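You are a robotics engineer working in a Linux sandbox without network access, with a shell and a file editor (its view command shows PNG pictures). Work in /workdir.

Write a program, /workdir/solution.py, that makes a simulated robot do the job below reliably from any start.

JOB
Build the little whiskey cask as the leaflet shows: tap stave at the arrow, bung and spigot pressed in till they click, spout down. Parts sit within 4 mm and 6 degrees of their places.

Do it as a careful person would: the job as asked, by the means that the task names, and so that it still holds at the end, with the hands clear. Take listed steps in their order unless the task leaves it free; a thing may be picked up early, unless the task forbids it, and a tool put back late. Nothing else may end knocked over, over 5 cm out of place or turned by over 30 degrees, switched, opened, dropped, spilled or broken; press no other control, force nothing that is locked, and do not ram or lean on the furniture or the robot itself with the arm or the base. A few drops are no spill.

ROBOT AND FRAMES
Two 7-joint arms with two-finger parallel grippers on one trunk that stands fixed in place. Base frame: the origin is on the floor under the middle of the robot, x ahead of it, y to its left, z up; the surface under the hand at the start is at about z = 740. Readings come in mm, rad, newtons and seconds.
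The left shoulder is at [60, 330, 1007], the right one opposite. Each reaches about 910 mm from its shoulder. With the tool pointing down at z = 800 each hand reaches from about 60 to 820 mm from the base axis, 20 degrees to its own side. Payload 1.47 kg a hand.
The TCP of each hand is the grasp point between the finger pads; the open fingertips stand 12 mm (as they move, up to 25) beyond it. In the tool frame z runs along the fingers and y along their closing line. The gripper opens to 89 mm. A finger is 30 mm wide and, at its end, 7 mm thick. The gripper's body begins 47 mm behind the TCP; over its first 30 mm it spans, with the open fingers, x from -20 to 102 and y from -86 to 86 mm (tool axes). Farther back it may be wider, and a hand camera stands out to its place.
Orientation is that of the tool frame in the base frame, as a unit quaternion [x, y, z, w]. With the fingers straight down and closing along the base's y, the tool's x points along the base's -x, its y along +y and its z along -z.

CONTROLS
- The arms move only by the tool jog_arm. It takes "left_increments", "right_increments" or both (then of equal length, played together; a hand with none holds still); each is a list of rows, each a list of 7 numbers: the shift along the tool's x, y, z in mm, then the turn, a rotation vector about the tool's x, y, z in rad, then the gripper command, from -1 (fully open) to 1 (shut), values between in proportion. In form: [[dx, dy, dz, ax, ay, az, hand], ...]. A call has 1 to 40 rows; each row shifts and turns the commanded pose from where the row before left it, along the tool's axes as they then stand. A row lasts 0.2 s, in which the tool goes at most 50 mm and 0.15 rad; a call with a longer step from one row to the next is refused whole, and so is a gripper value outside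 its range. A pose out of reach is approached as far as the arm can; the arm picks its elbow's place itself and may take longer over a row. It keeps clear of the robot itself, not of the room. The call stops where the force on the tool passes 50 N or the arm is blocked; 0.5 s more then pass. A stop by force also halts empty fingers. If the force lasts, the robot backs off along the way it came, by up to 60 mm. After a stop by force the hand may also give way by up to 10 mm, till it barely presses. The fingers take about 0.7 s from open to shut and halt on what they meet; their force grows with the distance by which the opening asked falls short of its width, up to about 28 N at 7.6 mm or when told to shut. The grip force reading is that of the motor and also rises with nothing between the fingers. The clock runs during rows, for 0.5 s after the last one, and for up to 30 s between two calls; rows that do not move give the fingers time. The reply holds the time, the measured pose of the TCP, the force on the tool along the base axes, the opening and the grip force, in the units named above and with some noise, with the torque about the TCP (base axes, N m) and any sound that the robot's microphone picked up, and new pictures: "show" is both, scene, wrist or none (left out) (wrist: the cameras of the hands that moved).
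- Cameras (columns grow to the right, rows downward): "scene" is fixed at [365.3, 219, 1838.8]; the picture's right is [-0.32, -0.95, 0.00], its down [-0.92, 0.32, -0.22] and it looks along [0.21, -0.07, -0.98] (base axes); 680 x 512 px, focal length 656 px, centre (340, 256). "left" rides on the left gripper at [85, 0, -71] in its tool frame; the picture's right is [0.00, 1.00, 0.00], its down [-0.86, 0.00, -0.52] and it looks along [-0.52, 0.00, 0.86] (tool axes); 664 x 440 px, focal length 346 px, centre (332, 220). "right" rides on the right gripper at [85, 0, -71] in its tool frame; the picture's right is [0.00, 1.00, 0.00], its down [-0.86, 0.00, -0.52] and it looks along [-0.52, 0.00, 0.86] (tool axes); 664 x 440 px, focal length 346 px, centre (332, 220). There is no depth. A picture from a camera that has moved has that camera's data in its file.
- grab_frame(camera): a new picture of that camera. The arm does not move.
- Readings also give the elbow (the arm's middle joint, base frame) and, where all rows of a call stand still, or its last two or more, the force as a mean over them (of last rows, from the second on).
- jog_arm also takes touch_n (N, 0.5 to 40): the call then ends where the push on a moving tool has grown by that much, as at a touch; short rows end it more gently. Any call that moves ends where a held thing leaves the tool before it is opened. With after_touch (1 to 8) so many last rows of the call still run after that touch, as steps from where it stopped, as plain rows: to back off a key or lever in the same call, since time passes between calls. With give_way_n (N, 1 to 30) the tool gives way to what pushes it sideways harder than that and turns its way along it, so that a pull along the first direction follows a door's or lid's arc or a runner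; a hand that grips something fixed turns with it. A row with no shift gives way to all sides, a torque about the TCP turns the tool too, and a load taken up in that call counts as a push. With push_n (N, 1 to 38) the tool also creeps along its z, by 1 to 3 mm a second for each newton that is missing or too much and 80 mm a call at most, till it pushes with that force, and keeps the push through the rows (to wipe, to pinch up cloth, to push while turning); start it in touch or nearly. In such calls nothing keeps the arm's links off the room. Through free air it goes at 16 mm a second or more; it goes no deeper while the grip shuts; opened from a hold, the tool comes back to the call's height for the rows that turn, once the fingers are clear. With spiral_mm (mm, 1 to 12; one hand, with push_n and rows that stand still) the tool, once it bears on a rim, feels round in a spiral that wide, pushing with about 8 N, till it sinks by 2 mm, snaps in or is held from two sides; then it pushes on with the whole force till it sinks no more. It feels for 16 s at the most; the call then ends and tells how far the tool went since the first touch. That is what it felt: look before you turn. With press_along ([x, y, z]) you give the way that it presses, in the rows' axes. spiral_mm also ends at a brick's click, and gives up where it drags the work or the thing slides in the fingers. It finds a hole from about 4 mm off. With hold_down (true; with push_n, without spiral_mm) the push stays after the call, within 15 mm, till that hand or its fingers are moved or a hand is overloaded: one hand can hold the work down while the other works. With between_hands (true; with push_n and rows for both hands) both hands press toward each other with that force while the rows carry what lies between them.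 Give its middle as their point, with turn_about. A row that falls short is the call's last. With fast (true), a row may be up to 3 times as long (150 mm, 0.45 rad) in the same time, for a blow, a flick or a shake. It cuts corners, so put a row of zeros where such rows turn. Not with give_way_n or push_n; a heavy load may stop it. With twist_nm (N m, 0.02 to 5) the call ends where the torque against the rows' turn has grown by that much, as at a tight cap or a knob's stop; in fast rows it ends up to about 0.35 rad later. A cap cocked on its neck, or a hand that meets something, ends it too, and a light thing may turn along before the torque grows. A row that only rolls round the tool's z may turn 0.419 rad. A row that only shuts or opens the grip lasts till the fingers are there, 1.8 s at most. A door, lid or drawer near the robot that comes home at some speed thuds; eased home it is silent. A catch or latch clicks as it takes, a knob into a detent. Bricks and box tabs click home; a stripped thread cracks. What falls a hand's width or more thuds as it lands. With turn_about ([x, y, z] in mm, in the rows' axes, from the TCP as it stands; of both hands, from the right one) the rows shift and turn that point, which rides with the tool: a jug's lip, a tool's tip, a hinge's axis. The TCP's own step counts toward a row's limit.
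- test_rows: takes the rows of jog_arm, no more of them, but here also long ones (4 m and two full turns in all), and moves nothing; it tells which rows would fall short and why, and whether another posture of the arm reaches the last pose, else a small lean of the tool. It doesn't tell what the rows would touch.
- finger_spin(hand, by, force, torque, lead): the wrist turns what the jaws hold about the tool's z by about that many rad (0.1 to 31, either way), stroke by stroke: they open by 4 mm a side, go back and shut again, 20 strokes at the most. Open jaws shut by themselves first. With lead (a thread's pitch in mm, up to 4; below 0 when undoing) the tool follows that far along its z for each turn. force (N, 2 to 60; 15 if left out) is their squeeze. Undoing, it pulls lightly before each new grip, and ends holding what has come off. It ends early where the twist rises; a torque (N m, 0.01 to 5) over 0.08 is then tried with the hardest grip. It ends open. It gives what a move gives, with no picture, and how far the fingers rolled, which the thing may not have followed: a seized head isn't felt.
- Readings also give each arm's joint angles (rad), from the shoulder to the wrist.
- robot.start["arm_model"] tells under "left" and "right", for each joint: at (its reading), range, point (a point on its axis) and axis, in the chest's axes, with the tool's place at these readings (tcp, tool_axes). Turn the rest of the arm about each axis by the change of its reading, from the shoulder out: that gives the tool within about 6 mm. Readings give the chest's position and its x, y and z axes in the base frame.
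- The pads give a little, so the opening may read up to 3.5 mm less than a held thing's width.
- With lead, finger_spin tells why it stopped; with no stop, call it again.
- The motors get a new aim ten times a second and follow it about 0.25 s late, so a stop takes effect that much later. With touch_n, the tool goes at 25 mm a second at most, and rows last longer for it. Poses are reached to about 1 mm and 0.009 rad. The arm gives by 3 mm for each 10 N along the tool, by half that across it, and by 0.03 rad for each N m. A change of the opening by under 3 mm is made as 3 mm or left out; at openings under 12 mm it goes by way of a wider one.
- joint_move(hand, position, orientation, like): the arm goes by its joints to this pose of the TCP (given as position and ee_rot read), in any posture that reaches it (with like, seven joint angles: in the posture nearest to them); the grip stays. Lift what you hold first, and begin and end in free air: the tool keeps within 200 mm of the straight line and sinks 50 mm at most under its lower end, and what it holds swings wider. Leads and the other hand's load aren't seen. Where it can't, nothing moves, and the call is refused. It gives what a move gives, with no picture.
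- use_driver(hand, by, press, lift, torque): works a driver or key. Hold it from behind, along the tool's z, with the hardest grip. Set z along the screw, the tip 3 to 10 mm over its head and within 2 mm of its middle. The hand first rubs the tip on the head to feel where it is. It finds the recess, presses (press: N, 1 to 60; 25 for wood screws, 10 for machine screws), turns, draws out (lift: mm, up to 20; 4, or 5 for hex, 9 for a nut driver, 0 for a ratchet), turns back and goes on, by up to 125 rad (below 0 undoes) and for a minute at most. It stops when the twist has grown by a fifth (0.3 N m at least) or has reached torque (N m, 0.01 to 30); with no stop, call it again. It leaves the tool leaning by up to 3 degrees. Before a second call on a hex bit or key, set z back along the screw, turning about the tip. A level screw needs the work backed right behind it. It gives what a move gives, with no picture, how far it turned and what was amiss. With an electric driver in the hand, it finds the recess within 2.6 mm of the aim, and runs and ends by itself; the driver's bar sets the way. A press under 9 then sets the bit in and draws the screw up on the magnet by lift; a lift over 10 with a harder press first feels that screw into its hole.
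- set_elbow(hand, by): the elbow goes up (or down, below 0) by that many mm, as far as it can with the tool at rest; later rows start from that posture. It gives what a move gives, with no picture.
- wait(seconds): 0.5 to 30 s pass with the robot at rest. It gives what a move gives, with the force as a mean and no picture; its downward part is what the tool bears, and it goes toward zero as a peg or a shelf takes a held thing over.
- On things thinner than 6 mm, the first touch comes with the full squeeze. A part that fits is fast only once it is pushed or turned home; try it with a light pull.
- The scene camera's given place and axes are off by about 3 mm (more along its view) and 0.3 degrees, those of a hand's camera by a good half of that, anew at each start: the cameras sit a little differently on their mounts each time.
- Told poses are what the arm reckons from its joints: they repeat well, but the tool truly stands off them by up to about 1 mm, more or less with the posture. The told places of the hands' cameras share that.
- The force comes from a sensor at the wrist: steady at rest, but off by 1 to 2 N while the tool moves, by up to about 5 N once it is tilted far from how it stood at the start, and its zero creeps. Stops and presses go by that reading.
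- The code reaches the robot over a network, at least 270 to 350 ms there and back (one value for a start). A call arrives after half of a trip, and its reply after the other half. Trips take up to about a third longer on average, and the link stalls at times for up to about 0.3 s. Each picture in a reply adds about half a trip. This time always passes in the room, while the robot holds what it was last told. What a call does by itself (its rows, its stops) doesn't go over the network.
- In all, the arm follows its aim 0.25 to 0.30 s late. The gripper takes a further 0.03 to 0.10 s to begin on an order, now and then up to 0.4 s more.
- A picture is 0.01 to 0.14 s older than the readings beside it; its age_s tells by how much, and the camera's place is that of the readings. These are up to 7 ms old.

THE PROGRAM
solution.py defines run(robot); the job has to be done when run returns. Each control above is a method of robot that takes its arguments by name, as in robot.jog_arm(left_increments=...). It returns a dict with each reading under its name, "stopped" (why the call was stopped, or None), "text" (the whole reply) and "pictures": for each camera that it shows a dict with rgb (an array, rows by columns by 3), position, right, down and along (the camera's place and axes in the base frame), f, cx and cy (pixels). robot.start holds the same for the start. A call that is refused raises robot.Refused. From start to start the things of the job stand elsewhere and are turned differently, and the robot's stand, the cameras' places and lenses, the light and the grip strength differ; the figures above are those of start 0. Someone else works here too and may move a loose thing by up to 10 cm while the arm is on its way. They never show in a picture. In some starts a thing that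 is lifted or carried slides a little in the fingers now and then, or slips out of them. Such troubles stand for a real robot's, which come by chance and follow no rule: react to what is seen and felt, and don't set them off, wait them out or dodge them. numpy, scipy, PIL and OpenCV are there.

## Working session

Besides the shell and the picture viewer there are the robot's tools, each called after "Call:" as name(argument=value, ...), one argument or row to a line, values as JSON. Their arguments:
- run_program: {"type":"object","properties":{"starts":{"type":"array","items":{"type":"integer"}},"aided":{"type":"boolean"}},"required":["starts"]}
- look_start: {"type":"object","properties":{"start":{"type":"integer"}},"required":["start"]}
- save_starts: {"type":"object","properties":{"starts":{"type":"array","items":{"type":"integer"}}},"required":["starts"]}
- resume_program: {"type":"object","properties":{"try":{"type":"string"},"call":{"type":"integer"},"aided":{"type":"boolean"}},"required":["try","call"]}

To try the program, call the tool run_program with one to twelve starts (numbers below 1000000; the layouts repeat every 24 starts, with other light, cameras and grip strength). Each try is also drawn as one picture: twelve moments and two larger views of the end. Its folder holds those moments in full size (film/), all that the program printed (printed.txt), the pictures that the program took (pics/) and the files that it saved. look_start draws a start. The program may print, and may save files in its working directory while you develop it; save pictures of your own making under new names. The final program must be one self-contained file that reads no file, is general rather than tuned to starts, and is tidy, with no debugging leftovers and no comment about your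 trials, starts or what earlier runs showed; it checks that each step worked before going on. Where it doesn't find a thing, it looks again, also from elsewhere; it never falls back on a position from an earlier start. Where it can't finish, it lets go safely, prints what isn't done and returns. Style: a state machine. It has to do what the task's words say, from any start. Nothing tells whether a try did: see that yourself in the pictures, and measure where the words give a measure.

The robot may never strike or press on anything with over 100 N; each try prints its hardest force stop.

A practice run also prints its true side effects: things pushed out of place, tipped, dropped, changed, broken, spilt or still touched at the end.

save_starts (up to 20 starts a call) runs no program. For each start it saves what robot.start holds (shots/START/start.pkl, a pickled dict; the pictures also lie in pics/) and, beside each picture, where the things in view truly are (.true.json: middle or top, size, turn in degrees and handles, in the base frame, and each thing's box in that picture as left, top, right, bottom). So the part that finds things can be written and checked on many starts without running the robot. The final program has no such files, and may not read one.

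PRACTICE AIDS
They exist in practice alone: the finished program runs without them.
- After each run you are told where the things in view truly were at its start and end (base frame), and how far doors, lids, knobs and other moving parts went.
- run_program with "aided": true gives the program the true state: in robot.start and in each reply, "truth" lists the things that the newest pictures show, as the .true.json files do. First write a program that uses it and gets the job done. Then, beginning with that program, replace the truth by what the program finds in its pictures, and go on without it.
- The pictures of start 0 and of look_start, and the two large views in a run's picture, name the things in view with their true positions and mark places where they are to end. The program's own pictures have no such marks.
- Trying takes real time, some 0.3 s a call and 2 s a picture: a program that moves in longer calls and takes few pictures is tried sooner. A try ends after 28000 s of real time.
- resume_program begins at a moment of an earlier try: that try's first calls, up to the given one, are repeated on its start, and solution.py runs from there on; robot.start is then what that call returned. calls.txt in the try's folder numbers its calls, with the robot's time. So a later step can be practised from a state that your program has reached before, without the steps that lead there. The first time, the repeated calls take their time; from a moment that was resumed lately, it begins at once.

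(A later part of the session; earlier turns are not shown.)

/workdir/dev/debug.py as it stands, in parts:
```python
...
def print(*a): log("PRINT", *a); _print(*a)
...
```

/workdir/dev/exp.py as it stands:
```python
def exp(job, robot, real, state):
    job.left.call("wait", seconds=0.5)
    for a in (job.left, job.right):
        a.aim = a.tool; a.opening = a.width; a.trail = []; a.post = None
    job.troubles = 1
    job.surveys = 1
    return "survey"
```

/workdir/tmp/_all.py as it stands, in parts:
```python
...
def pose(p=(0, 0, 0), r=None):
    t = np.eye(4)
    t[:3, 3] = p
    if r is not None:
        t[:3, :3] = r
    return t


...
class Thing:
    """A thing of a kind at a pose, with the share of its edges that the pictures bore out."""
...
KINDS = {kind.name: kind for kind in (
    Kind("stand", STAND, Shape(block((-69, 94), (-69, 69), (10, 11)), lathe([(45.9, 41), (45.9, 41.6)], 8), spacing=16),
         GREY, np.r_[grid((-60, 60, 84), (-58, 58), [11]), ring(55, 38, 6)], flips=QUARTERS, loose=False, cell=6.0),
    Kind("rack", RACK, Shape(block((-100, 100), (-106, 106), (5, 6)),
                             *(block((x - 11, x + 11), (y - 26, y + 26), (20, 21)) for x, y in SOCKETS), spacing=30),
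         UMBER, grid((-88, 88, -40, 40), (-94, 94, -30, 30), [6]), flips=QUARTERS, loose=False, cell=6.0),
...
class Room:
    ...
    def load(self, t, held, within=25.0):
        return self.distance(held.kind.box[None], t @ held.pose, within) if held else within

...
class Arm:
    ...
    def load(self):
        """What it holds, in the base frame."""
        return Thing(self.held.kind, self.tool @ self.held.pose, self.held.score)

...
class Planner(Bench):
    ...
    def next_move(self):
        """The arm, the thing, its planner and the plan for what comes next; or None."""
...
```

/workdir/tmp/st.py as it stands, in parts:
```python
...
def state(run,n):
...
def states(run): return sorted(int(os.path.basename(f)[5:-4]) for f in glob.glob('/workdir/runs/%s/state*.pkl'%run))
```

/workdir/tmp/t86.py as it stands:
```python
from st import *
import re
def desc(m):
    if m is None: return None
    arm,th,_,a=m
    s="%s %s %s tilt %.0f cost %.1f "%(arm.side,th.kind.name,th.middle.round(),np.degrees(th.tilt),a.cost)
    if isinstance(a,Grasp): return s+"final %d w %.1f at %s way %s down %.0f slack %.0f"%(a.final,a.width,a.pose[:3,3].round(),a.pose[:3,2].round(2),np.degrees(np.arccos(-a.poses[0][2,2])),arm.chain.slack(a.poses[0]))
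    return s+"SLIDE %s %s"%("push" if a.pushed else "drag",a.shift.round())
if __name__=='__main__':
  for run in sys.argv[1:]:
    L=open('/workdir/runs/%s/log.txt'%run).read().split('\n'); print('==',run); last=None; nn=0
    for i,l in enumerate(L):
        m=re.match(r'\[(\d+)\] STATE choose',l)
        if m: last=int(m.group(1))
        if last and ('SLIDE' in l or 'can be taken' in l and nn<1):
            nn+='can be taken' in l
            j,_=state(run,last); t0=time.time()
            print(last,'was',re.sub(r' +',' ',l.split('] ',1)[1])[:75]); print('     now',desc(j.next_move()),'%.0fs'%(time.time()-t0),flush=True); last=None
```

```bash
cd /workdir && cat src/80_job.py
```

```text
# ---------------------------------------------------------------- the job

SURVEY_SHIFTS = [(0, 0), (-45, 40), (35, -45), (-40, -45), (30, 50)]
LOWEST_TCP = TABLE + 27  # with the fingers straight down, their tips just clear the bench


class Job(Planner):
    """The state machine: each state is a method that gives the name of the next."""

    def __init__(self, robot):
        super().__init__(robot)
        self.hand, self.thing, self.plan, self.action = self.left, None, None, None
        self.surveys, self.calibrated = 0, False
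        self.moves = 0  # since the last part went in
        self.home = {BUNG_STEP: False, SPIGOT_STEP: False}  # whether these have clicked
        self.pinched = False  # whether the spigot was between the fingers when it was last pushed

    def step(self, state):
        try:
            return getattr(self, state)()
        except (Trouble, ValueError) as trouble:  # the latter where the pictures leave a fit nothing to go by
            print(f"{state}: {trouble}")
            self.troubles += 1
            return "recover" if self.troubles < 12 else "give_up"

    @property
    def unpressed(self):
        """The steps whose parts are in their holes but haven't clicked."""
        return [step for step, home in self.home.items() if step in self.built and not home]

    def onward(self):
        return "push_home" if self.unpressed else "inspect" if self.due is None else "choose"

    def build_in(self, step, thing):
        self.built[step] = thing
        if step not in self.unpressed:
            thing.pose = self.place(step)
            self.moves = self.troubles = 0
            self.left.refusals, self.right.refusals = [], []
        return self.onward()

    # ------------------------------------------------------------ finding and taking

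    def survey(self):
        """Looks over the whole bench, each time from other places."""
        shift = SURVEY_SHIFTS[self.surveys % len(SURVEY_SHIFTS)]
        self.surveys += 1
        views = {arm: self.sweep(arm, shift) for arm in (self.right, self.left)}
        both = views[self.left] + views[self.right]
        self.forget_moved(both)
        self.find_fixed(both)
        if "stand" not in self.fixed or "leaflet" not in self.fixed:
            raise Trouble("the stand or the leaflet isn't in sight")
        missing = self.find_loose(both)
        self.set_bounds()
        # After repeated trouble, a stave may have been seen where there is none, and the true one lie at the cask.
        sought = missing + ["oak stave"] * bool(self.troubles > 1 and self.all_of("stave"))
        if self.calibrated and sought:
            self.search_cask(sought, both)
        if not self.calibrated:
            self.move_stand(self.set_up_camera(self.left, views[self.left]))
            self.right.bias = self.set_up_camera(self.right, views[self.right]) @ inv(self.stand)
            self.calibrated = True
            for thing in self.things:
                if thing is not self.fixed["stand"]:
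                    self.refit(thing, views[self.left if thing.middle[1] > 0 else self.right], 0.2)
            self.find_loose(both)
            self.set_bounds()
        self.find_built(both, missing)
        if self.due is not None and not self.wanted:
            both += self.fill_gaps(both)
            self.find_loose(both)
        if len(self.strays):
            self.search_strays(both)
        return self.onward()

    def choose(self):
        self.moves += 1
        if self.moves > 28:
            return "give_up"
        self.search_tap_stave()
        move = self.next_move()
        if move is None:
            if self.troubles % 2:  # what is known of them may be wrong: find them anew
                self.loose = [thing for thing in self.loose if thing.kind.family != KINDS[STEPS[self.due]].family]
            raise Trouble(f"no {STEPS[self.due]} can be taken")
        self.hand, self.thing, self.plan, self.action = move
        return "approach"

    def approach(self):
        """Looks at the thing from the side and from over it, and plans anew on what shows."""
        arm, thing = self.hand, self.thing
        if arm.crowded([self.action.posture]):
            self.park(arm.other)
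        views = [v for v in [self.side_view(arm, thing, [(self.action.above @ CAMERA)[:3, 3]])] if v]
        for look in range(3):
            self.go(arm, self.action.posture, [self.action.poses[k] for k in (0, -2, -1)])
            views.append(arm.snap())
            if not self.refit(thing, views):
                self.loose.remove(thing)
                raise Trouble(f"the {thing.kind.name} isn't where it was")
            for other in [*self.loose, *self.fixed.values()] * (look == 0):
                near = other not in (thing, self.fixed["stand"]) and norm(other.middle - thing.middle) < 190
                if near and not self.recheck(other, views):
                    raise Trouble(f"the {other.kind.name} isn't where it was")
            self.action = self.plan()
            if self.action is None:
                return "choose"
            if np.dot(apart(arm.tool, self.action.above), (1, 100)) < 25:
                break
        else:
            self.go(arm, self.action.posture, [self.action.poses[k] for k in (0, -2, -1)])
        return "take" if isinstance(self.action, Grasp) else "slide"

    def take(self):
        arm, thing, grasp = self.hand, self.thing, self.action
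        tool = grasp.poses[0]
        arm.failures.append(tool)
        self.balks.append(thing.middle)
        arm.clicked = arm.other.clicked = False
        arm.opening = grasp.opening
        arm.move(grasp.above, stride=10)
        arm.grip(grasp.opening)
        arm.move(backed(tool, 36), stride=20, exact=True)
        unladen = arm.force[2]
        if arm.feel(tool, stride=5) > 2.5:
            raise Trouble(f"the fingers met something on the way to the {thing.kind.name}")
        arm.grip(0)
        if not -4.5 < arm.width - grasp.width < (2.5 if grasp.final else 5):
            arm.grip(grasp.opening)
            raise Trouble(f"the {thing.kind.name} isn't between the fingers as it should be")
        self.loose.remove(thing)
        arm.held, arm.held_width = Thing(thing.kind, inv(squared(thing.kind, grasp.pose))), grasp.width
        if not self.lift(thing, unladen, *grasp.poses):
            arm.held = None
            arm.grip(grasp.opening)
            arm.trail = [backed(arm.tool, 75)]
            raise Trouble(f"the {thing.kind.name} doesn't come free")
        arm.failures.pop()
        self.balks.pop()
        return "set_" + thing.kind.family if grasp.final else "set_down" if grasp.cost < ANYHOW else "unload"

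    def lift(self, thing, unladen, tool, free, lifted):
        """Lifts the load and gives whether it came alone; a stave leaning in a socket is righted first, or it jams."""
        arm, heavy = self.hand, 2.5 if thing.kind.family == "stave" else 4.0
        foot = pose(apply(thing.pose, -55 * Z))
        socketed = thing.kind.family == "stave" and thing.tilt < 0.2 and foot[2, 3] > TABLE + 10.5
        for share in (0.7, 1.2, 0.3) if socketed else (0,):
            motion = foot @ nudged(SAME, np.r_[0, 0, 0, share * np.cross(thing.pose[:3, 2], Z)]) @ inv(foot)
            arm.trail = [lifted, motion @ free]
            for poses in (line(arm.aim, motion @ tool, 3) + line(motion @ tool, motion @ free, 6),
                          line(motion @ free, lifted, 25)):
                if arm.jog(poses) or unladen - arm.force[2] > heavy:
                    arm.jog(line(arm.aim, motion @ tool, 6))
                    break
            else:
                return True
        return False

    def slide(self):
        """Pushes the thing along with the fingertips, or presses them on it and draws it along."""
        arm, thing, slide = self.hand, self.thing, self.action
        start, *path, away = slide.poses
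        arm.opening = slide.opening
        arm.move(slide.above, stride=10)
        arm.grip(slide.opening)
        arm.failures.append(start)
        if slide.pushed:
            arm.move(line(slide.above, start, 1)[-22], stride=15, exact=True)
            if arm.feel(start, touch=4) > 1.5:
                raise Trouble(f"the fingertips met something behind the {thing.kind.name}")
            way = unit(slide.shift)
            thing.pose = shifted(thing.pose, way * max(0, norm(slide.shift) - arm.feel(path[0], touch=6, stride=4)))
            clear = shifted(arm.tool, -RUN_UP * way)
        else:
            arm.move(shifted(start, 9 * Z), stride=15, exact=True)
            if not 0.5 < arm.feel(shifted(start, -7 * Z), touch=3, stride=1.5) < 13:
                raise Trouble(f"the fingertips don't meet the {thing.kind.name} as they should")
            first = arm.aim
            arm.press(-Z, 5, [t @ inv(start) @ first for t in path])
            thing.pose, clear = slide.goal, shifted(arm.tool, 12 * Z)
        arm.trail = [shifted(away, (arm.tool - path[-1])[:3, 3]), clear]
        arm.retreat()
        views = [arm.snap()]
        views += [v for v in [self.side_view(arm, thing, [views[0].eye])] if v]
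        if not self.refit(thing, views):
            self.loose.remove(thing)
            raise Trouble(f"the {thing.kind.name} didn't slide as it should")
        return "choose"

    # ------------------------------------------------------------ setting parts in

    def both_views(self):
        return [self.hand.other.snap(), self.hand.snap()]

    def carry(self, ways):
        """Brings the load to the start of the best of the ways, under the other hand's eye; gives that way's poses."""
        arm, tool = self.hand, inv(self.hand.held.pose)
        if arm.other.post is not None:
            self.watch(arm.other)
        stand = self.stand
        _, q, poses = self.best_way(arm, self.room(arm, alone=True), tool, arm.held_width, ways(tool))
        if q is None:
            raise Trouble(f"there is no way on with the {arm.held.kind.name} as it is held")
        self.go(arm, q, [t @ tool for t in poses[1:]])
        if arm.other.post is None:
            self.watch(arm.other)
        if self.stand is not stand:
            raise Trouble("the stand has moved")
        return poses

    def sighted(self, shape, t, views, shown, slack=(2, 2, 1, 1e-3, 1e-3, 0.01)):
        """The motion that takes a shape from its pose to where the views show it, if they do."""
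        seen, share, total = fit(shape, t, views, slack, screens=self.screens(*shown))
        return seen @ inv(t) if share > 0.3 and total > 15 else SAME

    def hold_at(self, t, stride=20.0):
        self.hand.move(t @ inv(self.hand.held.pose), stride, exact=True)

    def feel_to(self, t, touch=5.0, stride=3.0):
        return self.hand.feel(t @ inv(self.hand.held.pose), touch, stride)

    def work_in(self, t, enough, width=3):
        """Feels the load toward a pose; where it catches more than enough short of that, feels round for the way in."""
        arm, way = self.hand, unit((t - self.hand.load.pose)[:3, 3])
        if self.feel_to(t, touch=5, stride=2) > enough:
            arm.press(way, 9, spiral_mm=width * min(1 + self.troubles / 2, 2))
        if (t - arm.load.pose)[:3, 3] @ way > enough:
            raise Trouble(f"the {arm.held.kind.name} doesn't go in")

    def poke(self, arm, q, tool, way):
        """Sets the shut fingertips of an empty hand against the cask."""
        arm.failures.append(tool)
        self.go(arm, q, [tool])
        arm.move(shifted(tool, -9 * way), stride=10, exact=True)
        if not 0.5 < arm.feel(shifted(tool, 9 * way), touch=3, stride=1.5) < 17:
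            raise Trouble(f"the {arm.side} fingertips don't meet the cask as they should")
        arm.failures.pop()

    def hold_cask(self, arm):
        """Has an empty hand hold the cask against a push from the side; gives whether it can."""
        arm.grip(0)
        hold = self.plan_hold(arm)
        if hold is not None:
            self.poke(arm, *hold)
            for force in (12, 22, 32) if hold[2] @ Z < -0.5 else ():
                arm.press(-Z, force, hold_down=True)
        return hold is not None

    def let_go(self, play, back=50):
        """Opens the fingers by play and draws the hand back; gives the thing as it was left."""
        arm, thing = self.hand, self.hand.load
        arm.held = None
        arm.grip(arm.held_width + play)
        arm.trail = [backed(arm.aim, back)]
        arm.retreat()
        return thing

    def set_down(self):
        """Sets the load on the bench, to be taken anew."""
        arm = self.hand
        goal = self.carry(lambda tool: self.ways_down(arm, arm.load))[-1]
        for height in (8, 3):
            self.check_load(arm, self.both_views())
            if self.feel_to(shifted(goal, height * Z), touch=4, stride=4) > 2:
                self.strays = np.r_[self.strays, goal[:3, 3] * (1, 1, 0) + ring(35, TABLE + 8, 12)]
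                raise Trouble(f"something lies where the {arm.held.kind.name} was to be set down")
        self.feel_to(shifted(goal, -0.8 * Z), touch=3, stride=1)
        kind = arm.held.kind
        thing = self.at_rest(kind, self.let_go(20 if kind.size > 100 else 10).pose)
        thing.laid = thing.tilt > 1
        self.loose.append(thing)
        views = self.both_views()
        return "choose" if self.refit(thing, views) else self.seek(thing, views)

    def seek(self, thing, views):
        """Looks closely round the place where a thing should be, as it may have tipped or rolled."""
        views = views + self.close_views(self.hand, thing)
        self.loose.remove(thing)
        reach = thing.kind.size / 2 + 50
        found = find(thing.kind, views, np.maximum(thing.middle - reach, BENCH_LOW),
                     thing.middle + reach, self.things, 1, 0.75 * self.clarity, True)
        if not found:
            raise Trouble(f"the {thing.kind.name} isn't where it should be")
        found[0].laid = thing.laid
        self.loose += found
        return "choose"

    def set_stave(self):
        """Down beside its neighbours, in toward the middle just over the rim, and down into the groove."""
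        arm, step = self.hand, self.due
        start, low, slot = self.carry(functools.partial(self.ways_in, step))
        self.check_load(arm, self.both_views())
        self.hold_at(start)
        if self.feel_to(low, stride=5) > 3:
            raise Trouble("the stave met something on its way down")
        views = self.both_views()
        self.check_load(arm, views)
        slot = self.sighted(STAND, self.stand, views[1:], [self.fixed["stand"]]) @ slot
        self.hold_at(slot @ pose((0, 5, 21)), stride=3)
        self.feel_to(slot @ pose((0, 0.5, 20.5)), touch=6, stride=1.5)
        self.work_in(slot @ pose(-1.2 * Z), 4, width=2)
        return self.confirm(step, self.let_go(10), (5, 0.09))

    def confirm(self, step, thing, limits=(3.5, 0.09)):
        """Checks by eye that the part sits in its place."""
        self.built[step], thing.score, views = thing, 0.0, self.both_views()
        for t in (thing.pose, self.place(step)):
            thing.pose = t
            if self.refit(thing, views, max(0.3, thing.score - 0.04)) and (self.misplaced(step, thing) < limits).all():
                return self.build_in(step, thing)
        del self.built[step]
        raise Trouble(f"the {thing.kind.name} isn't in its place")

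    def centre_over(self, end, height, shape, t, shown):
        """Brings the load to a height over its end pose, going by how both cameras see it and its target."""
        for _ in range(2):
            views = self.both_views()
            self.check_load(self.hand, views)
            goal = self.sighted(shape, t, views, shown) @ end
            self.hold_at(shifted(goal, height * Z), stride=10)
        return goal

    def set_hoop(self):
        """Level and centred over the staves; from there it slides down to its ledge."""
        step, staves = self.due, [self.built[k] for k in range(8)]
        end = self.carry(functools.partial(self.ways_in, step))[-1]
        end = self.centre_over(end, 7, CASK, self.stand, staves)
        if self.feel_to(end, touch=3, stride=1.5) > 3:
            raise Trouble("the hoop doesn't go over the staves")
        hoop = self.let_go(16)
        hoop.pose = self.place(step)
        return self.confirm(step, hoop)

    def set_head(self):
        staves = [self.built[k] for k in range(8)]
        end = self.carry(functools.partial(self.ways_in, HEAD_STEP))[-1]
        end = self.centre_over(end, 14, CASK, self.stand, staves)
        self.work_in(shifted(end, -1.5 * Z), 4.5)
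        return self.confirm(HEAD_STEP, self.let_go(16))

    def set_bung(self):
        """Stands the bung in the head's hole; it is pressed home afterwards."""
        head = self.built[HEAD_STEP]
        end = self.carry(functools.partial(self.ways_in, BUNG_STEP))[-1]
        rise = (end - self.place(BUNG_STEP))[2, 3]
        end = pose(apply(head.pose, (HEAD_TOP + rise) * Z), end[:3, :3])
        end = self.centre_over(end, 19 - rise, HEAD, head.pose, [head])
        self.work_in(end, 9.5 - rise)
        self.home[BUNG_STEP] = self.hand.clicked
        return self.confirm(BUNG_STEP, self.let_go(12), (10, 0.2))

    def line_up_spigot(self, end):
        """Measures how the spigot is held, and gives its end pose as both cameras see the tap stave."""
        views = self.both_views()
        self.check_load(self.hand, views)
        return self.sighted(TAP_STAVE, self.place(0), views, [self.built[0]]) @ end

    def set_spigot(self):
        """Pushes the spigot into the tap stave's boss, while the other hand holds the cask down."""
        arm = self.hand
        end = self.carry(functools.partial(self.ways_in, SPIGOT_STEP))[-1]
        goal = self.line_up_spigot(end)
        for aside in 0.8 * X + np.r_[[np.zeros(3)], ring(1.4, 0, 6), ring(2.6, 0, 9)]:
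            self.hold_at(goal @ pose(-22 * X), stride=10)
            goal = self.line_up_spigot(end)
            aim = goal @ pose((0, aside[1], aside[0]))
            self.hold_at(aim @ pose(-21 * X), stride=5)
            short = self.feel_to(aim, touch=4, stride=2)
            if short < 11:
                break
        else:
            raise Trouble("the spigot doesn't find its hole")
        self.pinched = not arm.clicked and self.hold_cask(arm.other)
        if self.pinched:
            arm.shove(goal[:3, 0], short + 7)
        self.home[SPIGOT_STEP] = arm.clicked
        spigot = self.let_go(10)
        arm.other.retreat()
        spigot.pose = self.place(SPIGOT_STEP) @ pose(X * min(0, apply(inv(goal), spigot.pose[:3, 3])[0]))
        return self.build_in(SPIGOT_STEP, spigot)

    def still_in(self, step):
        """Whether a close look shows the part in its hole; the spigot may have rolled there."""
        part = self.built[step]
        views, screens = self.close_views(self.hand, part), self.screens(part)
        rolls = (0, 0.6, -0.6, 1.2, -1.2) if step == SPIGOT_STEP else (0,)
        part.pose = max((refined(part.kind, part.pose @ turn(0, roll), views, screens) for roll in rolls),
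                        key=lambda thing: thing.score).pose
        return self.refit(part, views, 0.3) and self.misplaced(step, part)[0] < 16

    def poke_part(self, arm, step, way):
        """Sets the shut fingertips on the bung's or spigot's end; gives whether the hand can get there."""
        arm.grip(0)
        end = apply(self.built[step].pose, 15 * Z if step == BUNG_STEP else -27 * X)
        push = self.plan_poke(arm, [(0, end, way)])
        if push is not None:
            self.poke(arm, *push)
        return push is not None

    def pinch_spigot(self, arm, opening=54):
        """Shuts the fingers on the spigot in its hole, which rolls it upright; gives whether the hand can get there."""
        hold = self.plan_pinch(arm, opening)
        if hold is not None:
            arm.grip(opening)
            self.go(arm, hold[0], hold[1:])
            arm.move(backed(hold[1], 45), stride=15, exact=True)
            if arm.feel(hold[1], touch=4) > 2.5:
                raise Trouble("the fingers met something on the way to the spigot")
            arm.grip(0)
        return hold is not None

    def push_home(self):
        """Pushes the bung or spigot in till it clicks; a bung that won't is taken out and set anew."""
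        step = self.unpressed[0]
        part, way = self.built[step], -Z if step == BUNG_STEP else self.place(step)[:3, 0]
        if self.troubles and not self.still_in(step):
            del self.built[step]
            raise Trouble(f"the {part.kind.name} is no longer in its hole")
        # Between the fingers the spigot may slide, and under their tips it may roll: so the two take turns.
        self.pinched = step == SPIGOT_STEP and not self.pinched
        for arm in (self.hand, self.hand.other):
            if self.pinch_spigot(arm) if self.pinched else self.poke_part(arm, step, way):
                if step == BUNG_STEP or self.hold_cask(arm.other):
                    start = arm.tool
                    arm.failures.append(start)
                    arm.shove(way, 16)
                    part.pose = shifted(part.pose, way * (way @ (arm.tool - start)[:3, 3]))
                    break
                arm.retreat()
        arm.retreat()
        arm.other.retreat()
        if not arm.clicked and (self.troubles < 2 or step == SPIGOT_STEP):
            raise Trouble(f"the {part.kind.name} doesn't click")
        if not arm.clicked and self.misplaced(step, part)[0] > 2:
            self.loose.append(self.built.pop(step))
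            return "choose"
        self.home[step] = True
        return self.build_in(step, part)

    def inspect(self):
        """Looks the finished cask over from both sides, and takes the hands away."""
        views = []
        for arm in (self.right, self.left):
            self.park(arm.other)
            self.watch(arm)
            views.append(arm.snap())
        self.park(self.left)
        doubtful = [part.kind.name for part in self.built.values() if not self.recheck(part, views)]
        print("The cask is built" + (", but these don't show clearly: " + ", ".join(doubtful) if doubtful else "."))
        return "done"

    # ------------------------------------------------------------ when something goes wrong

    def recover(self):
        """Back into free air; then once more with what is held, or on with a new look at the bench."""
        for arm in (self.left, self.right):
            arm.held = arm.held if arm.holds else None
            arm.retreat()
        for arm in [arm for arm in (self.left, self.right) if arm.stuck]:
            arm.stuck = False
            arm.escape(self.room(arm))
            self.park(arm.other)
            self.park(arm)
        if not self.hand.held:
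            return "survey"
        if self.troubles < 3 and self.action.final:
            return "set_" + self.hand.held.kind.family
        return "set_down" if self.troubles % 2 else "unload"

    def unload(self):
        """Takes the load to a free spot, however it is held."""
        arm = self.hand
        room = self.room(arm, alone=True)
        for place, _, _ in sorted(self.free_spots(arm, arm.load), key=lambda spot: -min(spot[2], 90)):
            for spin in SPINS:
                low = pose(np.r_[place, LOWEST_TCP], spin[:3, :3] @ frame(-Z, X))
                q, _ = arm.posture(room, shifted(low, (arm.held.kind.size + 18) * Z), [low])
                if q is not None and room.body(low, WIDE) > 8:
                    self.go(arm, q, [low])
                    return "lower"
        raise Trouble(f"there is no place to put the {arm.held.kind.name}")

    def lower(self):
        """Straight down till the load touches, and lets go."""
        arm = self.hand
        arm.feel(shifted(arm.tool, (LOWEST_TCP - arm.tool[2, 3]) * Z), touch=3, stride=5)
        self.let_go(20)
        return "survey"

    def give_up(self):
        for way_out in (self.recover, lambda: self.hand.held and self.unload(),
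                        lambda: self.hand.held and self.lower(), lambda: self.park(self.hand)):
            try:
                way_out()
            except Trouble as trouble:
                print(trouble)
        left = [name for step, name in enumerate(STEPS) if step not in self.built or step in self.unpressed]
        print("Not done:", ", ".join(left) or "the last check")
        return "done"


def run(robot):
    job, state = Job(robot), "survey"
    while state != "done":
        state = job.step(state)
```

```bash
cd /workdir && cat tmp/dry.py | head -40; cat dev/build.py; cat > tmp/t89.py <<'EOF'
from st import *
from t86 import desc
j,_=state('032_start498',states('032_start498')[-1])
j.loose=[t for t in j.loose if t.kind.family!='stave']; j.strays=np.zeros((0,3))
th=Thing(KINDS['oak stave'],pickle.load(open('far522.pkl','rb'))[0]); j.loose.append(th)
print(j.due, [t.kind.name for t in j.loose], th.middle, th.pose[:3,2])
t0=time.time(); print(desc(j.next_move()), time.time()-t0)
EOF
cd tmp && timeout 500 python3 t89.py; ls -d ../runs/*start{18,42,66,90,114,234,258,282,306,330,354,378,402,426,450,474,498,522} 2>/dev/null
```

```text
"""kinematic dry run of the state machine with perfect perception"""
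from lib import *
import _all, os, traceback
class Fake:
    Refused=ValueError
    def __init__(s):
        s.start=pickle.load(open('/workdir/shots/0/start.pkl','rb')); s.n=0
    def out(s,a,stopped=None): s.n+=1; return dict(text='',stopped=stopped)
    def jog_arm(s,**k):
        a=s.job.left if 'left_increments' in k else s.job.right;t=a.aim;q=a.q
        for r in k[a.side+'_increments']:
            assert norm(np.array(r[:3]))<=50 and norm(np.array(r[3:6]))<=0.15
            b=t@pose(r[:3],Rotation.from_rotvec(r[3:6]).as_matrix())
            for u in line(t,b,15):
                q2=a.chain.follow(q,u)
                if q2 is None: put(a,q);return s.out(a,'unreachable')
                q=q2
            t=b;w=(1-r[6])*WIDE/2
        put(a,q,t);a.reading[a.side+'_width']=w if w>1 else (a.held_width if a.held else getattr(s.job.action,'width',0) if s.state=='take' else 0)
        if s.state in('push_home',os.environ.get('SH','set_spigot')) and len(k[a.side+'_increments'])==1 and abs(norm(np.array(k[a.side+'_increments'][0][:3]))-2)<1e-3: return dict(heard='snap',stopped=None)
        if s.state=='slide' and s.job.action.pushed: return s.out(a)
        if 'touch_n' in k and w<1 and not a.held: a.reading[a.side+'_position']=t[:3,3]-9*unit(t[:3,:3]@np.array(r[:3]));return s.out(a,'touch')
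        if 'touch_n' in k and s.state=='slide': a.reading[a.side+'_position']=t[:3,3]+7*Z;return s.out(a,'touch')
        if 'push_n' in k and s.state=='set_bung': return dict(heard='snap',stopped=None)
        return s.out(a)
    def joint_move(s,hand,position,orientation,like):
        a=getattr(s.job,hand);put(a,np.array(like));return s.out(a)
def put(a,q,t=None):
    t=a.chain.tool(q) if t is None else t;a.reading.update({a.side+'_joint angles':q,a.side+'_position':t[:3,3],a.side+'_ee_rot':Rotation.from_matrix(t[:3,:3]).as_quat()})
class V: 
    def __init__(s,a): s.eye=(a.tool@CAMERA)[:3,3]
Arm.snap=lambda s:V(s)
def refit(s,th,*a,**k):
    if s.left.robot.state=='slide' or s.left.robot.state=='set_down':
        drop=-s.room(s.left,[th],alone=True,bounded=False).buried(th.skin).max();th.pose=shifted(th.pose,-max(drop,0)*Z)
    if s.left.robot.state in('set_bung','push_home','set_spigot'):
        k=[k for k,t in s.built.items() if t is th]
        if k: th.pose=s.place(k[0])
    return True
if not os.environ.get('SEE'):
import glob,sys
def source(upto='99'):
    return ''.join(open(f).read() for f in sorted(glob.glob('/workdir/src/[0-9]*.py')) if f.split('/')[-1][:2]<=upto)
if __name__=='__main__':
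    s=source().rstrip('\n')+'\n'
    for f in sys.argv[1:]: s+='\n\n'+open(f).read().replace('eval(open("/workdir/dev/conf.txt").read())',open('/workdir/dev/conf.txt').read().strip())
    open('/workdir/solution.py','w').write(s); print(len(s.splitlines()),'lines')
7 ['head', 'iron hoop', 'copper hoop', 'brass hoop', 'spigot', 'bung', 'oak stave'] [954.26 443.69 749.29] [ 0.93 -0.38 -0.01]
left oak stave [954. 444. 749.] tilt 91 cost 10.0 final 0 w 42.1 at [  0.  16. -54.] way [ 0.   -0.5   0.87] down 59 slack 6 0.3565030097961426
../runs/009_start114
../runs/024_start378
../runs/025_start402
../runs/026_start426
../runs/027_start450
../runs/032_start498
../runs/037_start522
```

Call:
look_start(
  start=522,
)

```text
t: 0.0
left_position: [317.5, 637.1, 1051.4]
left_ee_rot: [0.0, 1.0, 0.001, 0.0]
left_force: [0.0, 0.0, 0.0]
left_torque: [0.0, 0.0, 0.0]
left_width: 88.8
left_grasp_force: 0.0
left_joint angles: [-1.009, -0.269, 0.12, 2.075, 0.031, 1.333, 2.241]
left_elbow: [50.0, 303.1, 1303.1]
right_position: [434.3, -160.0, 1035.8]
right_ee_rot: [0.0, 1.0, 0.0, 0.0]
right_force: [0.0, 0.0, 0.0]
right_torque: [0.0, 0.0, 0.0]
right_width: 88.8
right_grasp_force: 0.0
right_joint angles: [1.447, -0.386, -0.871, 2.075, -0.3, 1.333, -2.454]
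right_elbow: [90.1, -413.0, 1291.1]
chest position: [0.0, 0.1, 1007.1]
chest axes: [[1.0, 0.0004, 0.0], [-0.0004, 1.0, 0.0], [0.0, 0.0, 1.0]]
pictures: runs/038_start522/pics/000_scene.png, runs/038_start522/pics/000_right.png, runs/038_start522/pics/000_left.png
```

```bash
cd /workdir && cat dev/conf.txt; sed -n 1,200p dev/debug.py | cut -c1-170 | head -90; cat tmp/lg.sh; cat runs/037_start522/printed.txt | cut -c1-150 | head -40
```

```text
dict()
# ---- development hooks (not part of the final program)
import os, pickle, sys, time, traceback
np.set_printoptions(precision=2, suppress=True, linewidth=200)
LOG = open("log.txt", "w", buffering=1)
DBG = dict(calls=0, n=0, job=None, t0=time.time())
CONF = eval(open("/workdir/dev/conf.txt").read())
import builtins; _print = builtins.print
def log(*a): _print("[%d]" % DBG["calls"], *a, file=LOG)
def deg(step): return (np.array(step) * [1, 1, 1, 57.3, 57.3, 57.3]).round(1)
def overlay(tag, views, things):
    ims = []
    for v in views[-4:]:
        im = cv2.resize((255 * (v.rgb[..., ::-1] / 255.) ** .7).astype(np.uint8), None, fx=2, fy=2, interpolation=cv2.INTER_CUBIC)
        for n, th in enumerate(things):
            k, w = v.shown_edges(th.kind.shape, th.pose)
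            for p in (v.project(apply(th.pose, th.kind.shape.points[k])) + .5) * 2 - .5:
                cv2.circle(im, tuple(np.round(p).astype(int).tolist()), 1, [(0, 255, 0), (255, 0, 255), (255, 255, 0)][n % 3], -1)
        u = np.clip(v.project(things[0].middle) * 2 - 280, 0, v.size * 2 - 560).astype(int)
        ims.append(im[u[1]:u[1] + 560, u[0]:u[0] + 560])
    name = "d%03d_%s.jpg" % (DBG["calls"], tag.replace(" ", "_"))
    cv2.imwrite(name, np.hstack(ims))
def wrap(cls, name):
    def deco(f):
        old = getattr(cls, name)
        setattr(cls, name, lambda self, *a, **k: f(old, self, *a, **k))
    return deco
@wrap(View, "__init__")
def _(old, self, picture, *a, **k):
    old(self, picture, *a, **k); self.rgb = picture["rgb"]
@wrap(Arm, "snap")
def _(old, self):
    DBG["calls"] += 1; v = old(self); v.call = DBG["calls"]
    pickle.dump(dict(lens=(v.f, *(v.centre + 0.5)), told=v.told, pose=v.pose, tool=self.tool, width=self.width, screens=v.screens, side=self.side,
                     held=self.held and (self.held.kind.name, self.held.pose), png=cv2.imencode(".png", v.rgb)[1]), open("v%03d.pkl" % DBG["calls"], "wb"))
    return v
def terr(thing):
    T = [t for t in DBG.get("truth", []) if thing.kind.family in t["name"].split()]
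    if not T: return ""
    t = min(T, key=lambda t: norm(thing.middle - t["centre"]))
    return "ERR %s" % (thing.middle - t["centre"]).round(1)
class Spy:
    def __init__(self, robot): self.r = robot
    def __getattr__(self, n): return getattr(self.r, n)
    def grab_frame(self, **k):
        r = self.r.grab_frame(**k)
        if "truth" in r: DBG["truth"] = r["truth"] + [t for t in DBG.get("new", []) if not any(u["name"] == t["name"] and norm(np.subtract(u["centre"], t["centre"])) < 15
        return r
@wrap(Arm, "call")
def _(old, self, control, **k):
    r = old(self, control, **k)
    DBG["calls"] += 1
    extra = ["%s=%s" % (k, r[k]) for k in r if k.startswith(("heard", "the ", "stops so"))]
    log("  ", self.side[0], control[:4], len(k.get(self.side + "_increments", [])), "T" if "touch_n" in k else "", self.tool[:3, 3].round(1), "w", self.width, "F", self.f
        *(["STOP", "touch" if "as much as was asked" in r["stopped"] else r["stopped"].split("): ")[-1][:60]] if r["stopped"] else []), *extra)
    return r
@wrap(Arm, "feel")
def _(old, self, *a, **k):
    left = old(self, *a, **k); log("feel left %.1f" % left); return left
@wrap(Bench, "refit")
def _(old, self, thing, views, *a, **k):
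    before = thing.pose; ok = old(self, thing, views, *a, **k)
    log("refit", thing.kind.name, ok, "%.2f" % thing.score, thing.middle.round(1), "tilt %.1f" % np.degrees(thing.tilt), deg(offset(before, thing.pose)), terr(thing))
    if len(views) < 5: overlay("refit", views, [thing])
    return ok
@wrap(Bench, "check_load")
def _(old, self, arm, views):
    before = arm.held.pose
    try: old(self, arm, views)
    finally:
        log("load %.2f" % arm.held.score, deg(offset(before, arm.held.pose)), terr(arm.load)); overlay("load", views, [arm.load])
@wrap(Bench, "set_up_camera")
def _(old, self, arm, views):
    t = old(self, arm, views); log("camera", arm.side, deg(offset(SAME, arm.mount) * [1, 1, 1, 10, 10, 10]), "told", deg(offset(CAMERA, arm.camera)), "stand", t[:3, 3], n
@wrap(Bench, "find_loose")
def _(old, self, views):
    m = old(self, views); log("missing", m, "strays", len(self.strays))
    for t in self.things: log("  ", t.kind.name, "%.2f" % t.score, t.middle.round(), "tilt %.0f" % np.degrees(t.tilt))
    return m
@wrap(Bench, "recheck")
def _(old, self, thing, views, *a):
    before = thing.pose; ok = old(self, thing, views, *a)
    if not ok or np.dot(apart(before, thing.pose), (1, 60)) > 1.5:
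        log("recheck", thing.kind.name, ok, thing.middle.round(), deg(offset(before, thing.pose)))
        if not ok: overlay("recheck", views, [thing])
    return ok
@wrap(Bench, "move_stand")
def _(old, self, t):
    log("stand moved", deg(offset(self.stand, t))); old(self, t)
@wrap(Job, "sighted")
def _(old, self, shape, t, views, *a, **k):
# lg.sh RUN FROM TO [all]
f=/workdir/runs/$1/log.txt
awk -v a=$2 -v b=$3 -v all=$4 '{n=substr($1,2,length($1)-2)+0} n>=a && n<=b && (all!="" || $0 !~ /^\[[0-9]*\]    [lr] j/ || $0 ~ /STOP [^t]/) && $0 !~ /STATE (approach|take|choose)/' $f | sed 's/  */ /g; s/\[ /[/g; s/ \]/]/g' | cut -c1-${W:-170}
take: the oak stave slipped out of the left hand
take: the oak stave slipped out of the left hand
take: the oak stave slipped out of the left hand
slide: the oak stave didn't slide as it should
approach: the oak stave isn't where it was
slide: the oak stave didn't slide as it should
choose: no oak stave can be taken
choose: no oak stave can be taken
choose: no oak stave can be taken
choose: no oak stave can be taken
choose: no oak stave can be taken
choose: no oak stave can be taken
choose: no oak stave can be taken
choose: no oak stave can be taken
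choose: no oak stave can be taken
choose: no oak stave can be taken
choose: no oak stave can be taken
choose: no oak stave can be taken
Not done: oak stave, iron hoop, copper hoop, brass hoop, head, bung, spigot
```

View /workdir/runs/038_start522/pics/000_scene.png

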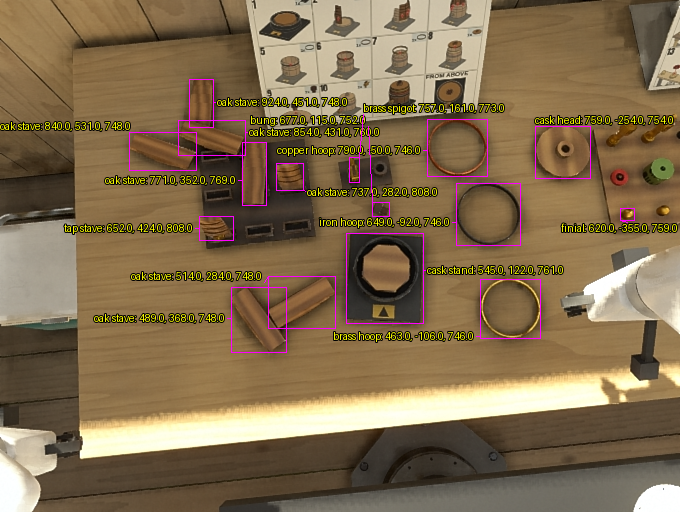

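```bash
cd /workdir && for r in 009_start114 024_start378 025_start402 026_start426 027_start450 032_start498; do echo "== $r"; grep -v '^\s*$' runs/$r/printed.txt | cut -c1-110 | uniq -c | tail -9; done
```

```text
== 009_start114
== 024_start378
      1 slide: the oak stave didn't slide as it should
     11 choose: no oak stave can be taken
      1 Not done: oak stave, oak stave, iron hoop, copper hoop, brass hoop, head, bung, spigot
      1 END done built 6 calls 711
== 025_start402
      1 slide: the oak stave didn't slide as it should
      1 set_stave: the oak stave slipped out of the left hand
      1 set_stave: the stave met something on its way down
      1 set_stave: the oak stave doesn't go in
      1 The cask is built.
      1 END done built 14 calls 1051
== 026_start426
      1 approach: joint_move was refused: it found no way there; nothing moved
      2 slide: the oak stave didn't slide as it should
      1 approach: the oak stave isn't where it was
      1 slide: the oak stave didn't slide as it should
      2 approach: the oak stave isn't where it was
      1 take: the oak stave slipped out of the left hand
     12 choose: no oak stave can be taken
      1 Not done: oak stave, iron hoop, copper hoop, brass hoop, head, bung, spigot
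      1 END done built 7 calls 1259
== 027_start450
      2 slide: the oak stave didn't slide as it should
      3 choose: no oak stave can be taken
      1 The cask is built.
      1 END done built 14 calls 1031
== 032_start498
      1 approach: the oak stave isn't where it was
      1 slide: the oak stave didn't slide as it should
      1 survey: joint_move was refused: it found no way there; nothing moved
      2 slide: the oak stave didn't slide as it should
      2 choose: no oak stave can be taken
      1 survey: joint_move was refused: it found no way there; nothing moved
      9 choose: no oak stave can be taken
      1 Not done: oak stave, iron hoop, copper hoop, brass hoop, head, bung, spigot
      1 END done built 7 calls 1176
```

```bash
cd /workdir && python3 dev/build.py dev/debug.py
```

```text
3214 lines
```

Call:
run_program(
  starts=[546,570,594,618],
)

```text
start 546: the program ran to its end; ended at 2193 s after 1231 calls; force stops 0; side effects: none; picture: runs/039_start546/film.png
truly, at the start (base frame, mm): cask stand middle [545.0, 122.0, 761.0], turned -99.0 degrees; tap stave middle [652.0, 424.0, 808.0], turned -89.0 degrees; oak stave middle [489.0, 368.0, 748.0], turned -59.0 degrees; oak stave middle [514.0, 284.0, 748.0], turned 25.0 degrees; oak stave middle [840.0, 531.0, 748.0], turned 155.0 degrees; oak stave middle [771.0, 352.0, 769.0], turned -97.0 degrees; oak stave middle [737.0, 282.0, 808.0], turned -89.0 degrees; oak stave middle [924.0, 451.0, 748.0], turned -97.0 degrees; oak stave middle [854.0, 431.0, 760.0], turned 154.0 degrees; iron hoop middle [649.0, -92.0, 746.0], turned -83.0 degrees; copper hoop middle [790.0, -50.0, 746.0], turned -90.0 degrees; brass hoop middle [463.0, -106.0, 746.0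], turned -19.0 degrees; cask head middle [759.0, -254.0, 754.0], turned -179.0 degrees; bung middle [677.0, 115.0, 752.0], turned -117.0 degrees; brass spigot middle [757.0, 161.0, 773.0], turned -87.0 degrees; finial middle [620.0, -355.0, 759.0], turned -90.0 degrees
truly, at the end (base frame, mm): cask stand middle [546.0, 122.0, 761.0], turned -99.0 degrees; tap stave middle [505.0, 129.0, 826.0], turned -98.0 degrees; oak stave middle [550.0, 69.0, 826.0], turned -8.0 degrees; oak stave middle [599.0, 152.0, 826.0], turned 128.0 degrees; oak stave middle [517.0, 89.0, 826.0], turned -53.0 degrees; oak stave middle [528.0, 162.0, 826.0], turned -144.0 degrees; oak stave middle [565.0, 172.0, 826.0], turned 172.0 degrees; iron hoop middle [558.0, 121.0, 840.0], turned -58.0 degrees; copper hoop middle [558.0, 121.0, 860.0], turned -145.0 degrees; brass hoop middle [558.0, 121.0, 881.0], turned 0.0 degrees; cask head middle [559.0, 120.0, 896.0], turned -174.0 degrees; bung middle [559.0, 120.0, 911.0], turned 142.0 degrees; brass spigot middle [490.0, 131.0, 806.0], turned -98.0 degrees; finial middle [620.0, -425.0, 759.0], turned -90.0 degrees; finial middle [620.0, -355.0, 759.0], turned -90.0 degrees; spreader disc middle [620.0, -495.0, 753.0], turned -90.0 degrees
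take: the oak stave isn't between the fingers as it should be
take: the oak stave slipped out of the left hand
set_down: the oak stave slipped out of the left hand
set_stave: the oak stave slipped out of the left hand
approach: the oak stave isn't where it was
approach: the oak stave isn't where it was
take: the copper hoop slipped out of the right hand
The cask is built.
END done built 14 calls 1229

start 570: the program ran to its end; ended at 1792 s after 994 calls; force stops 1, the hardest at 50 N; side effects: none; picture: runs/039_start570/film.png
truly, at the start (base frame, mm): cask stand middle [545.0, 122.0, 761.0], turned -99.0 degrees; tap stave middle [652.0, 423.0, 808.0], turned -89.0 degrees; oak stave middle [489.0, 368.0, 748.0], turned -59.0 degrees; oak stave middle [514.0, 283.0, 748.0], turned 25.0 degrees; oak stave middle [840.0, 530.0, 748.0], turned 155.0 degrees; oak stave middle [771.0, 352.0, 769.0], turned -97.0 degrees; oak stave middle [737.0, 281.0, 808.0], turned -89.0 degrees; oak stave middle [924.0, 451.0, 748.0], turned -97.0 degrees; oak stave middle [854.0, 430.0, 760.0], turned 154.0 degrees; iron hoop middle [649.0, -92.0, 746.0], turned -83.0 degrees; copper hoop middle [790.0, -50.0, 746.0], turned -90.0 degrees; brass hoop middle [463.0, -106.0, 746.0], turned -19.0 degrees; cask head middle [759.0, -254.0, 754.0], turned -179.0 degrees; bung middle [677.0, 115.0, 752.0], turned -117.0 degrees; brass spigot middle [757.0, 161.0, 773.0], turned -87.0 degrees
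truly, at the end (base frame, mm): cask stand middle [546.0, 122.0, 761.0], turned -99.0 degrees; tap stave middle [505.0, 127.0, 826.0], turned -99.0 degrees; oak stave middle [600.0, 150.0, 826.0], turned 126.0 degrees; oak stave middle [529.0, 162.0, 827.0], turned -144.0 degrees; oak stave middle [567.0, 171.0, 827.0], turned 170.0 degrees; iron hoop middle [558.0, 119.0, 841.0], turned -80.0 degrees; copper hoop middle [558.0, 119.0, 861.0], turned -142.0 degrees; brass hoop middle [558.0, 119.0, 882.0], turned 1.0 degrees; cask head middle [558.0, 117.0, 896.0], turned -170.0 degrees; bung middle [558.0, 117.0, 911.0], turned 144.0 degrees; brass spigot middle [490.0, 129.0, 806.0], turned -99.0 degrees; finial middle [620.0, -425.0, 759.0], turned -90.0 degrees; finial middle [620.0, -355.0, 759.0], turned -90.0 degrees; spreader disc middle [620.0, -495.0, 753.0], turned -90.0 degrees; plain pillar middle [695.0, -495.0, 798.0], turned -90.0 degrees; rosemary basket middle [695.0, -425.0, 766.0], turned -90.0 degrees
set_down: the oak stave slipped out of the left hand
approach: the oak stave isn't where it was
set_down: the oak stave slipped out of the left hand
The cask is built.
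END done built 14 calls 991

start 594: the program ran to its end; ended at 1725 s after 977 calls; force stops 0; side effects: none; picture: runs/039_start594/film.png
truly, at the start (base frame, mm): cask stand middle [545.0, 122.0, 761.0], turned -99.0 degrees; tap stave middle [652.0, 424.0, 808.0], turned -89.0 degrees; oak stave middle [489.0, 368.0, 748.0], turned -59.0 degrees; oak stave middle [514.0, 284.0, 748.0], turned 25.0 degrees; oak stave middle [840.0, 531.0, 748.0], turned 155.0 degrees; oak stave middle [771.0, 352.0, 769.0], turned -97.0 degrees; oak stave middle [737.0, 282.0, 808.0], turned -89.0 degrees; oak stave middle [924.0, 451.0, 748.0], turned -97.0 degrees; oak stave middle [854.0, 431.0, 760.0], turned 154.0 degrees; iron hoop middle [649.0, -92.0, 746.0], turned -83.0 degrees; copper hoop middle [790.0, -50.0, 746.0], turned -90.0 degrees; brass hoop middle [463.0, -106.0, 746.0], turned -19.0 degrees; cask head middle [759.0, -254.0, 754.0], turned -179.0 degrees; bung middle [677.0, 115.0, 752.0], turned -117.0 degrees; brass spigot middle [757.0, 161.0, 773.0], turned -87.0 degrees; finial middle [620.0, -355.0, 759.0], turned -90.0 degrees
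truly, at the end (base frame, mm): cask stand middle [545.0, 122.0, 761.0], turned -99.0 degrees; tap stave middle [505.0, 129.0, 826.0], turned -99.0 degrees; oak stave middle [599.0, 151.0, 827.0], turned 126.0 degrees; oak stave middle [528.0, 163.0, 826.0], turned -144.0 degrees; oak stave middle [566.0, 171.0, 827.0], turned 170.0 degrees; iron hoop middle [557.0, 120.0, 841.0], turned -64.0 degrees; copper hoop middle [557.0, 120.0, 861.0], turned -141.0 degrees; brass hoop middle [556.0, 120.0, 882.0], turned -15.0 degrees; cask head middle [555.0, 120.0, 896.0], turned -173.0 degrees; bung middle [555.0, 120.0, 911.0], turned 142.0 degrees; brass spigot middle [490.0, 131.0, 806.0], turned -99.0 degrees; finial middle [620.0, -425.0, 759.0], turned -90.0 degrees; finial middle [620.0, -355.0, 759.0], turned -90.0 degrees; spreader disc middle [620.0, -495.0, 753.0], turned -90.0 degrees; rosemary basket middle [695.0, -425.0, 766.0], turned -90.0 degrees; sealing ring middle [695.0, -355.0, 752.0], turned -90.0 degrees
take: the fingers met something on the way to the oak stave
set_stave: the stave met something on its way down
approach: the oak stave isn't where it was
approach: the oak stave isn't where it was
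The cask is built.
END done built 14 calls 975

start 618: the program ran to its end; ended at 1936 s after 1025 calls; force stops 0; side effects: none; picture: runs/039_start618/film.png
truly, at the start (base frame, mm): cask stand middle [545.0, 122.0, 761.0], turned -99.0 degrees; tap stave middle [652.0, 423.0, 808.0], turned -89.0 degrees; oak stave middle [489.0, 368.0, 748.0], turned -59.0 degrees; oak stave middle [514.0, 283.0, 748.0], turned 25.0 degrees; oak stave middle [840.0, 530.0, 748.0], turned 155.0 degrees; oak stave middle [771.0, 352.0, 769.0], turned -97.0 degrees; oak stave middle [737.0, 281.0, 808.0], turned -89.0 degrees; oak stave middle [924.0, 451.0, 748.0], turned -97.0 degrees; oak stave middle [854.0, 430.0, 760.0], turned 154.0 degrees; iron hoop middle [649.0, -92.0, 746.0], turned -83.0 degrees; copper hoop middle [790.0, -50.0, 746.0], turned -90.0 degrees; brass hoop middle [463.0, -106.0, 746.0], turned -19.0 degrees; cask head middle [759.0, -254.0, 754.0], turned -179.0 degrees; bung middle [677.0, 115.0, 752.0], turned -117.0 degrees; brass spigot middle [757.0, 161.0, 773.0], turned -87.0 degrees; finial middle [620.0, -355.0, 759.0], turned -90.0 degrees
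truly, at the end (base frame, mm): cask stand middle [545.0, 122.0, 761.0], turned -99.0 degrees; tap stave middle [505.0, 128.0, 826.0], turned -99.0 degrees; oak stave middle [587.0, 78.0, 826.0], turned 36.0 degrees; oak stave middle [550.0, 69.0, 826.0], turned -9.0 degrees; oak stave middle [598.0, 152.0, 826.0], turned 126.0 degrees; oak stave middle [608.0, 111.0, 826.0], turned 82.0 degrees; oak stave middle [516.0, 89.0, 826.0], turned -54.0 degrees; oak stave middle [925.0, 458.0, 748.0], turned -126.0 degrees; oak stave middle [861.0, 412.0, 748.0], turned 177.0 degrees; iron hoop middle [649.0, -92.0, 746.0], turned -83.0 degrees; copper hoop middle [790.0, -50.0, 746.0], turned -90.0 degrees; brass hoop middle [463.0, -106.0, 746.0], turned -19.0 degrees; cask head middle [759.0, -254.0, 754.0], turned -179.0 degrees; bung middle [677.0, 115.0, 752.0], turned -117.0 degrees; brass spigot middle [757.0, 161.0, 773.0], turned -87.0 degrees; finial middle [620.0, -425.0, 759.0], turned -90.0 degrees
set_stave: the oak stave slipped out of the left hand
take: the oak stave slipped out of the left hand
slide: the oak stave didn't slide as it should
approach: the oak stave isn't where it was
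slide: the oak stave didn't slide as it should
slide: the oak stave didn't slide as it should
slide: the fingertips met something behind the oak stave
choose: no oak stave can be taken
choose: no oak stave can be taken
choose: no oak stave can be taken
choose: no oak stave can be taken
choose: no oak stave can be taken
choose: no oak stave can be taken
choose: no oak stave can be taken
Not done: oak stave, oak stave, iron hoop, copper hoop, brass hoop, head, bung, spigot
END done built 6 calls 1023
```

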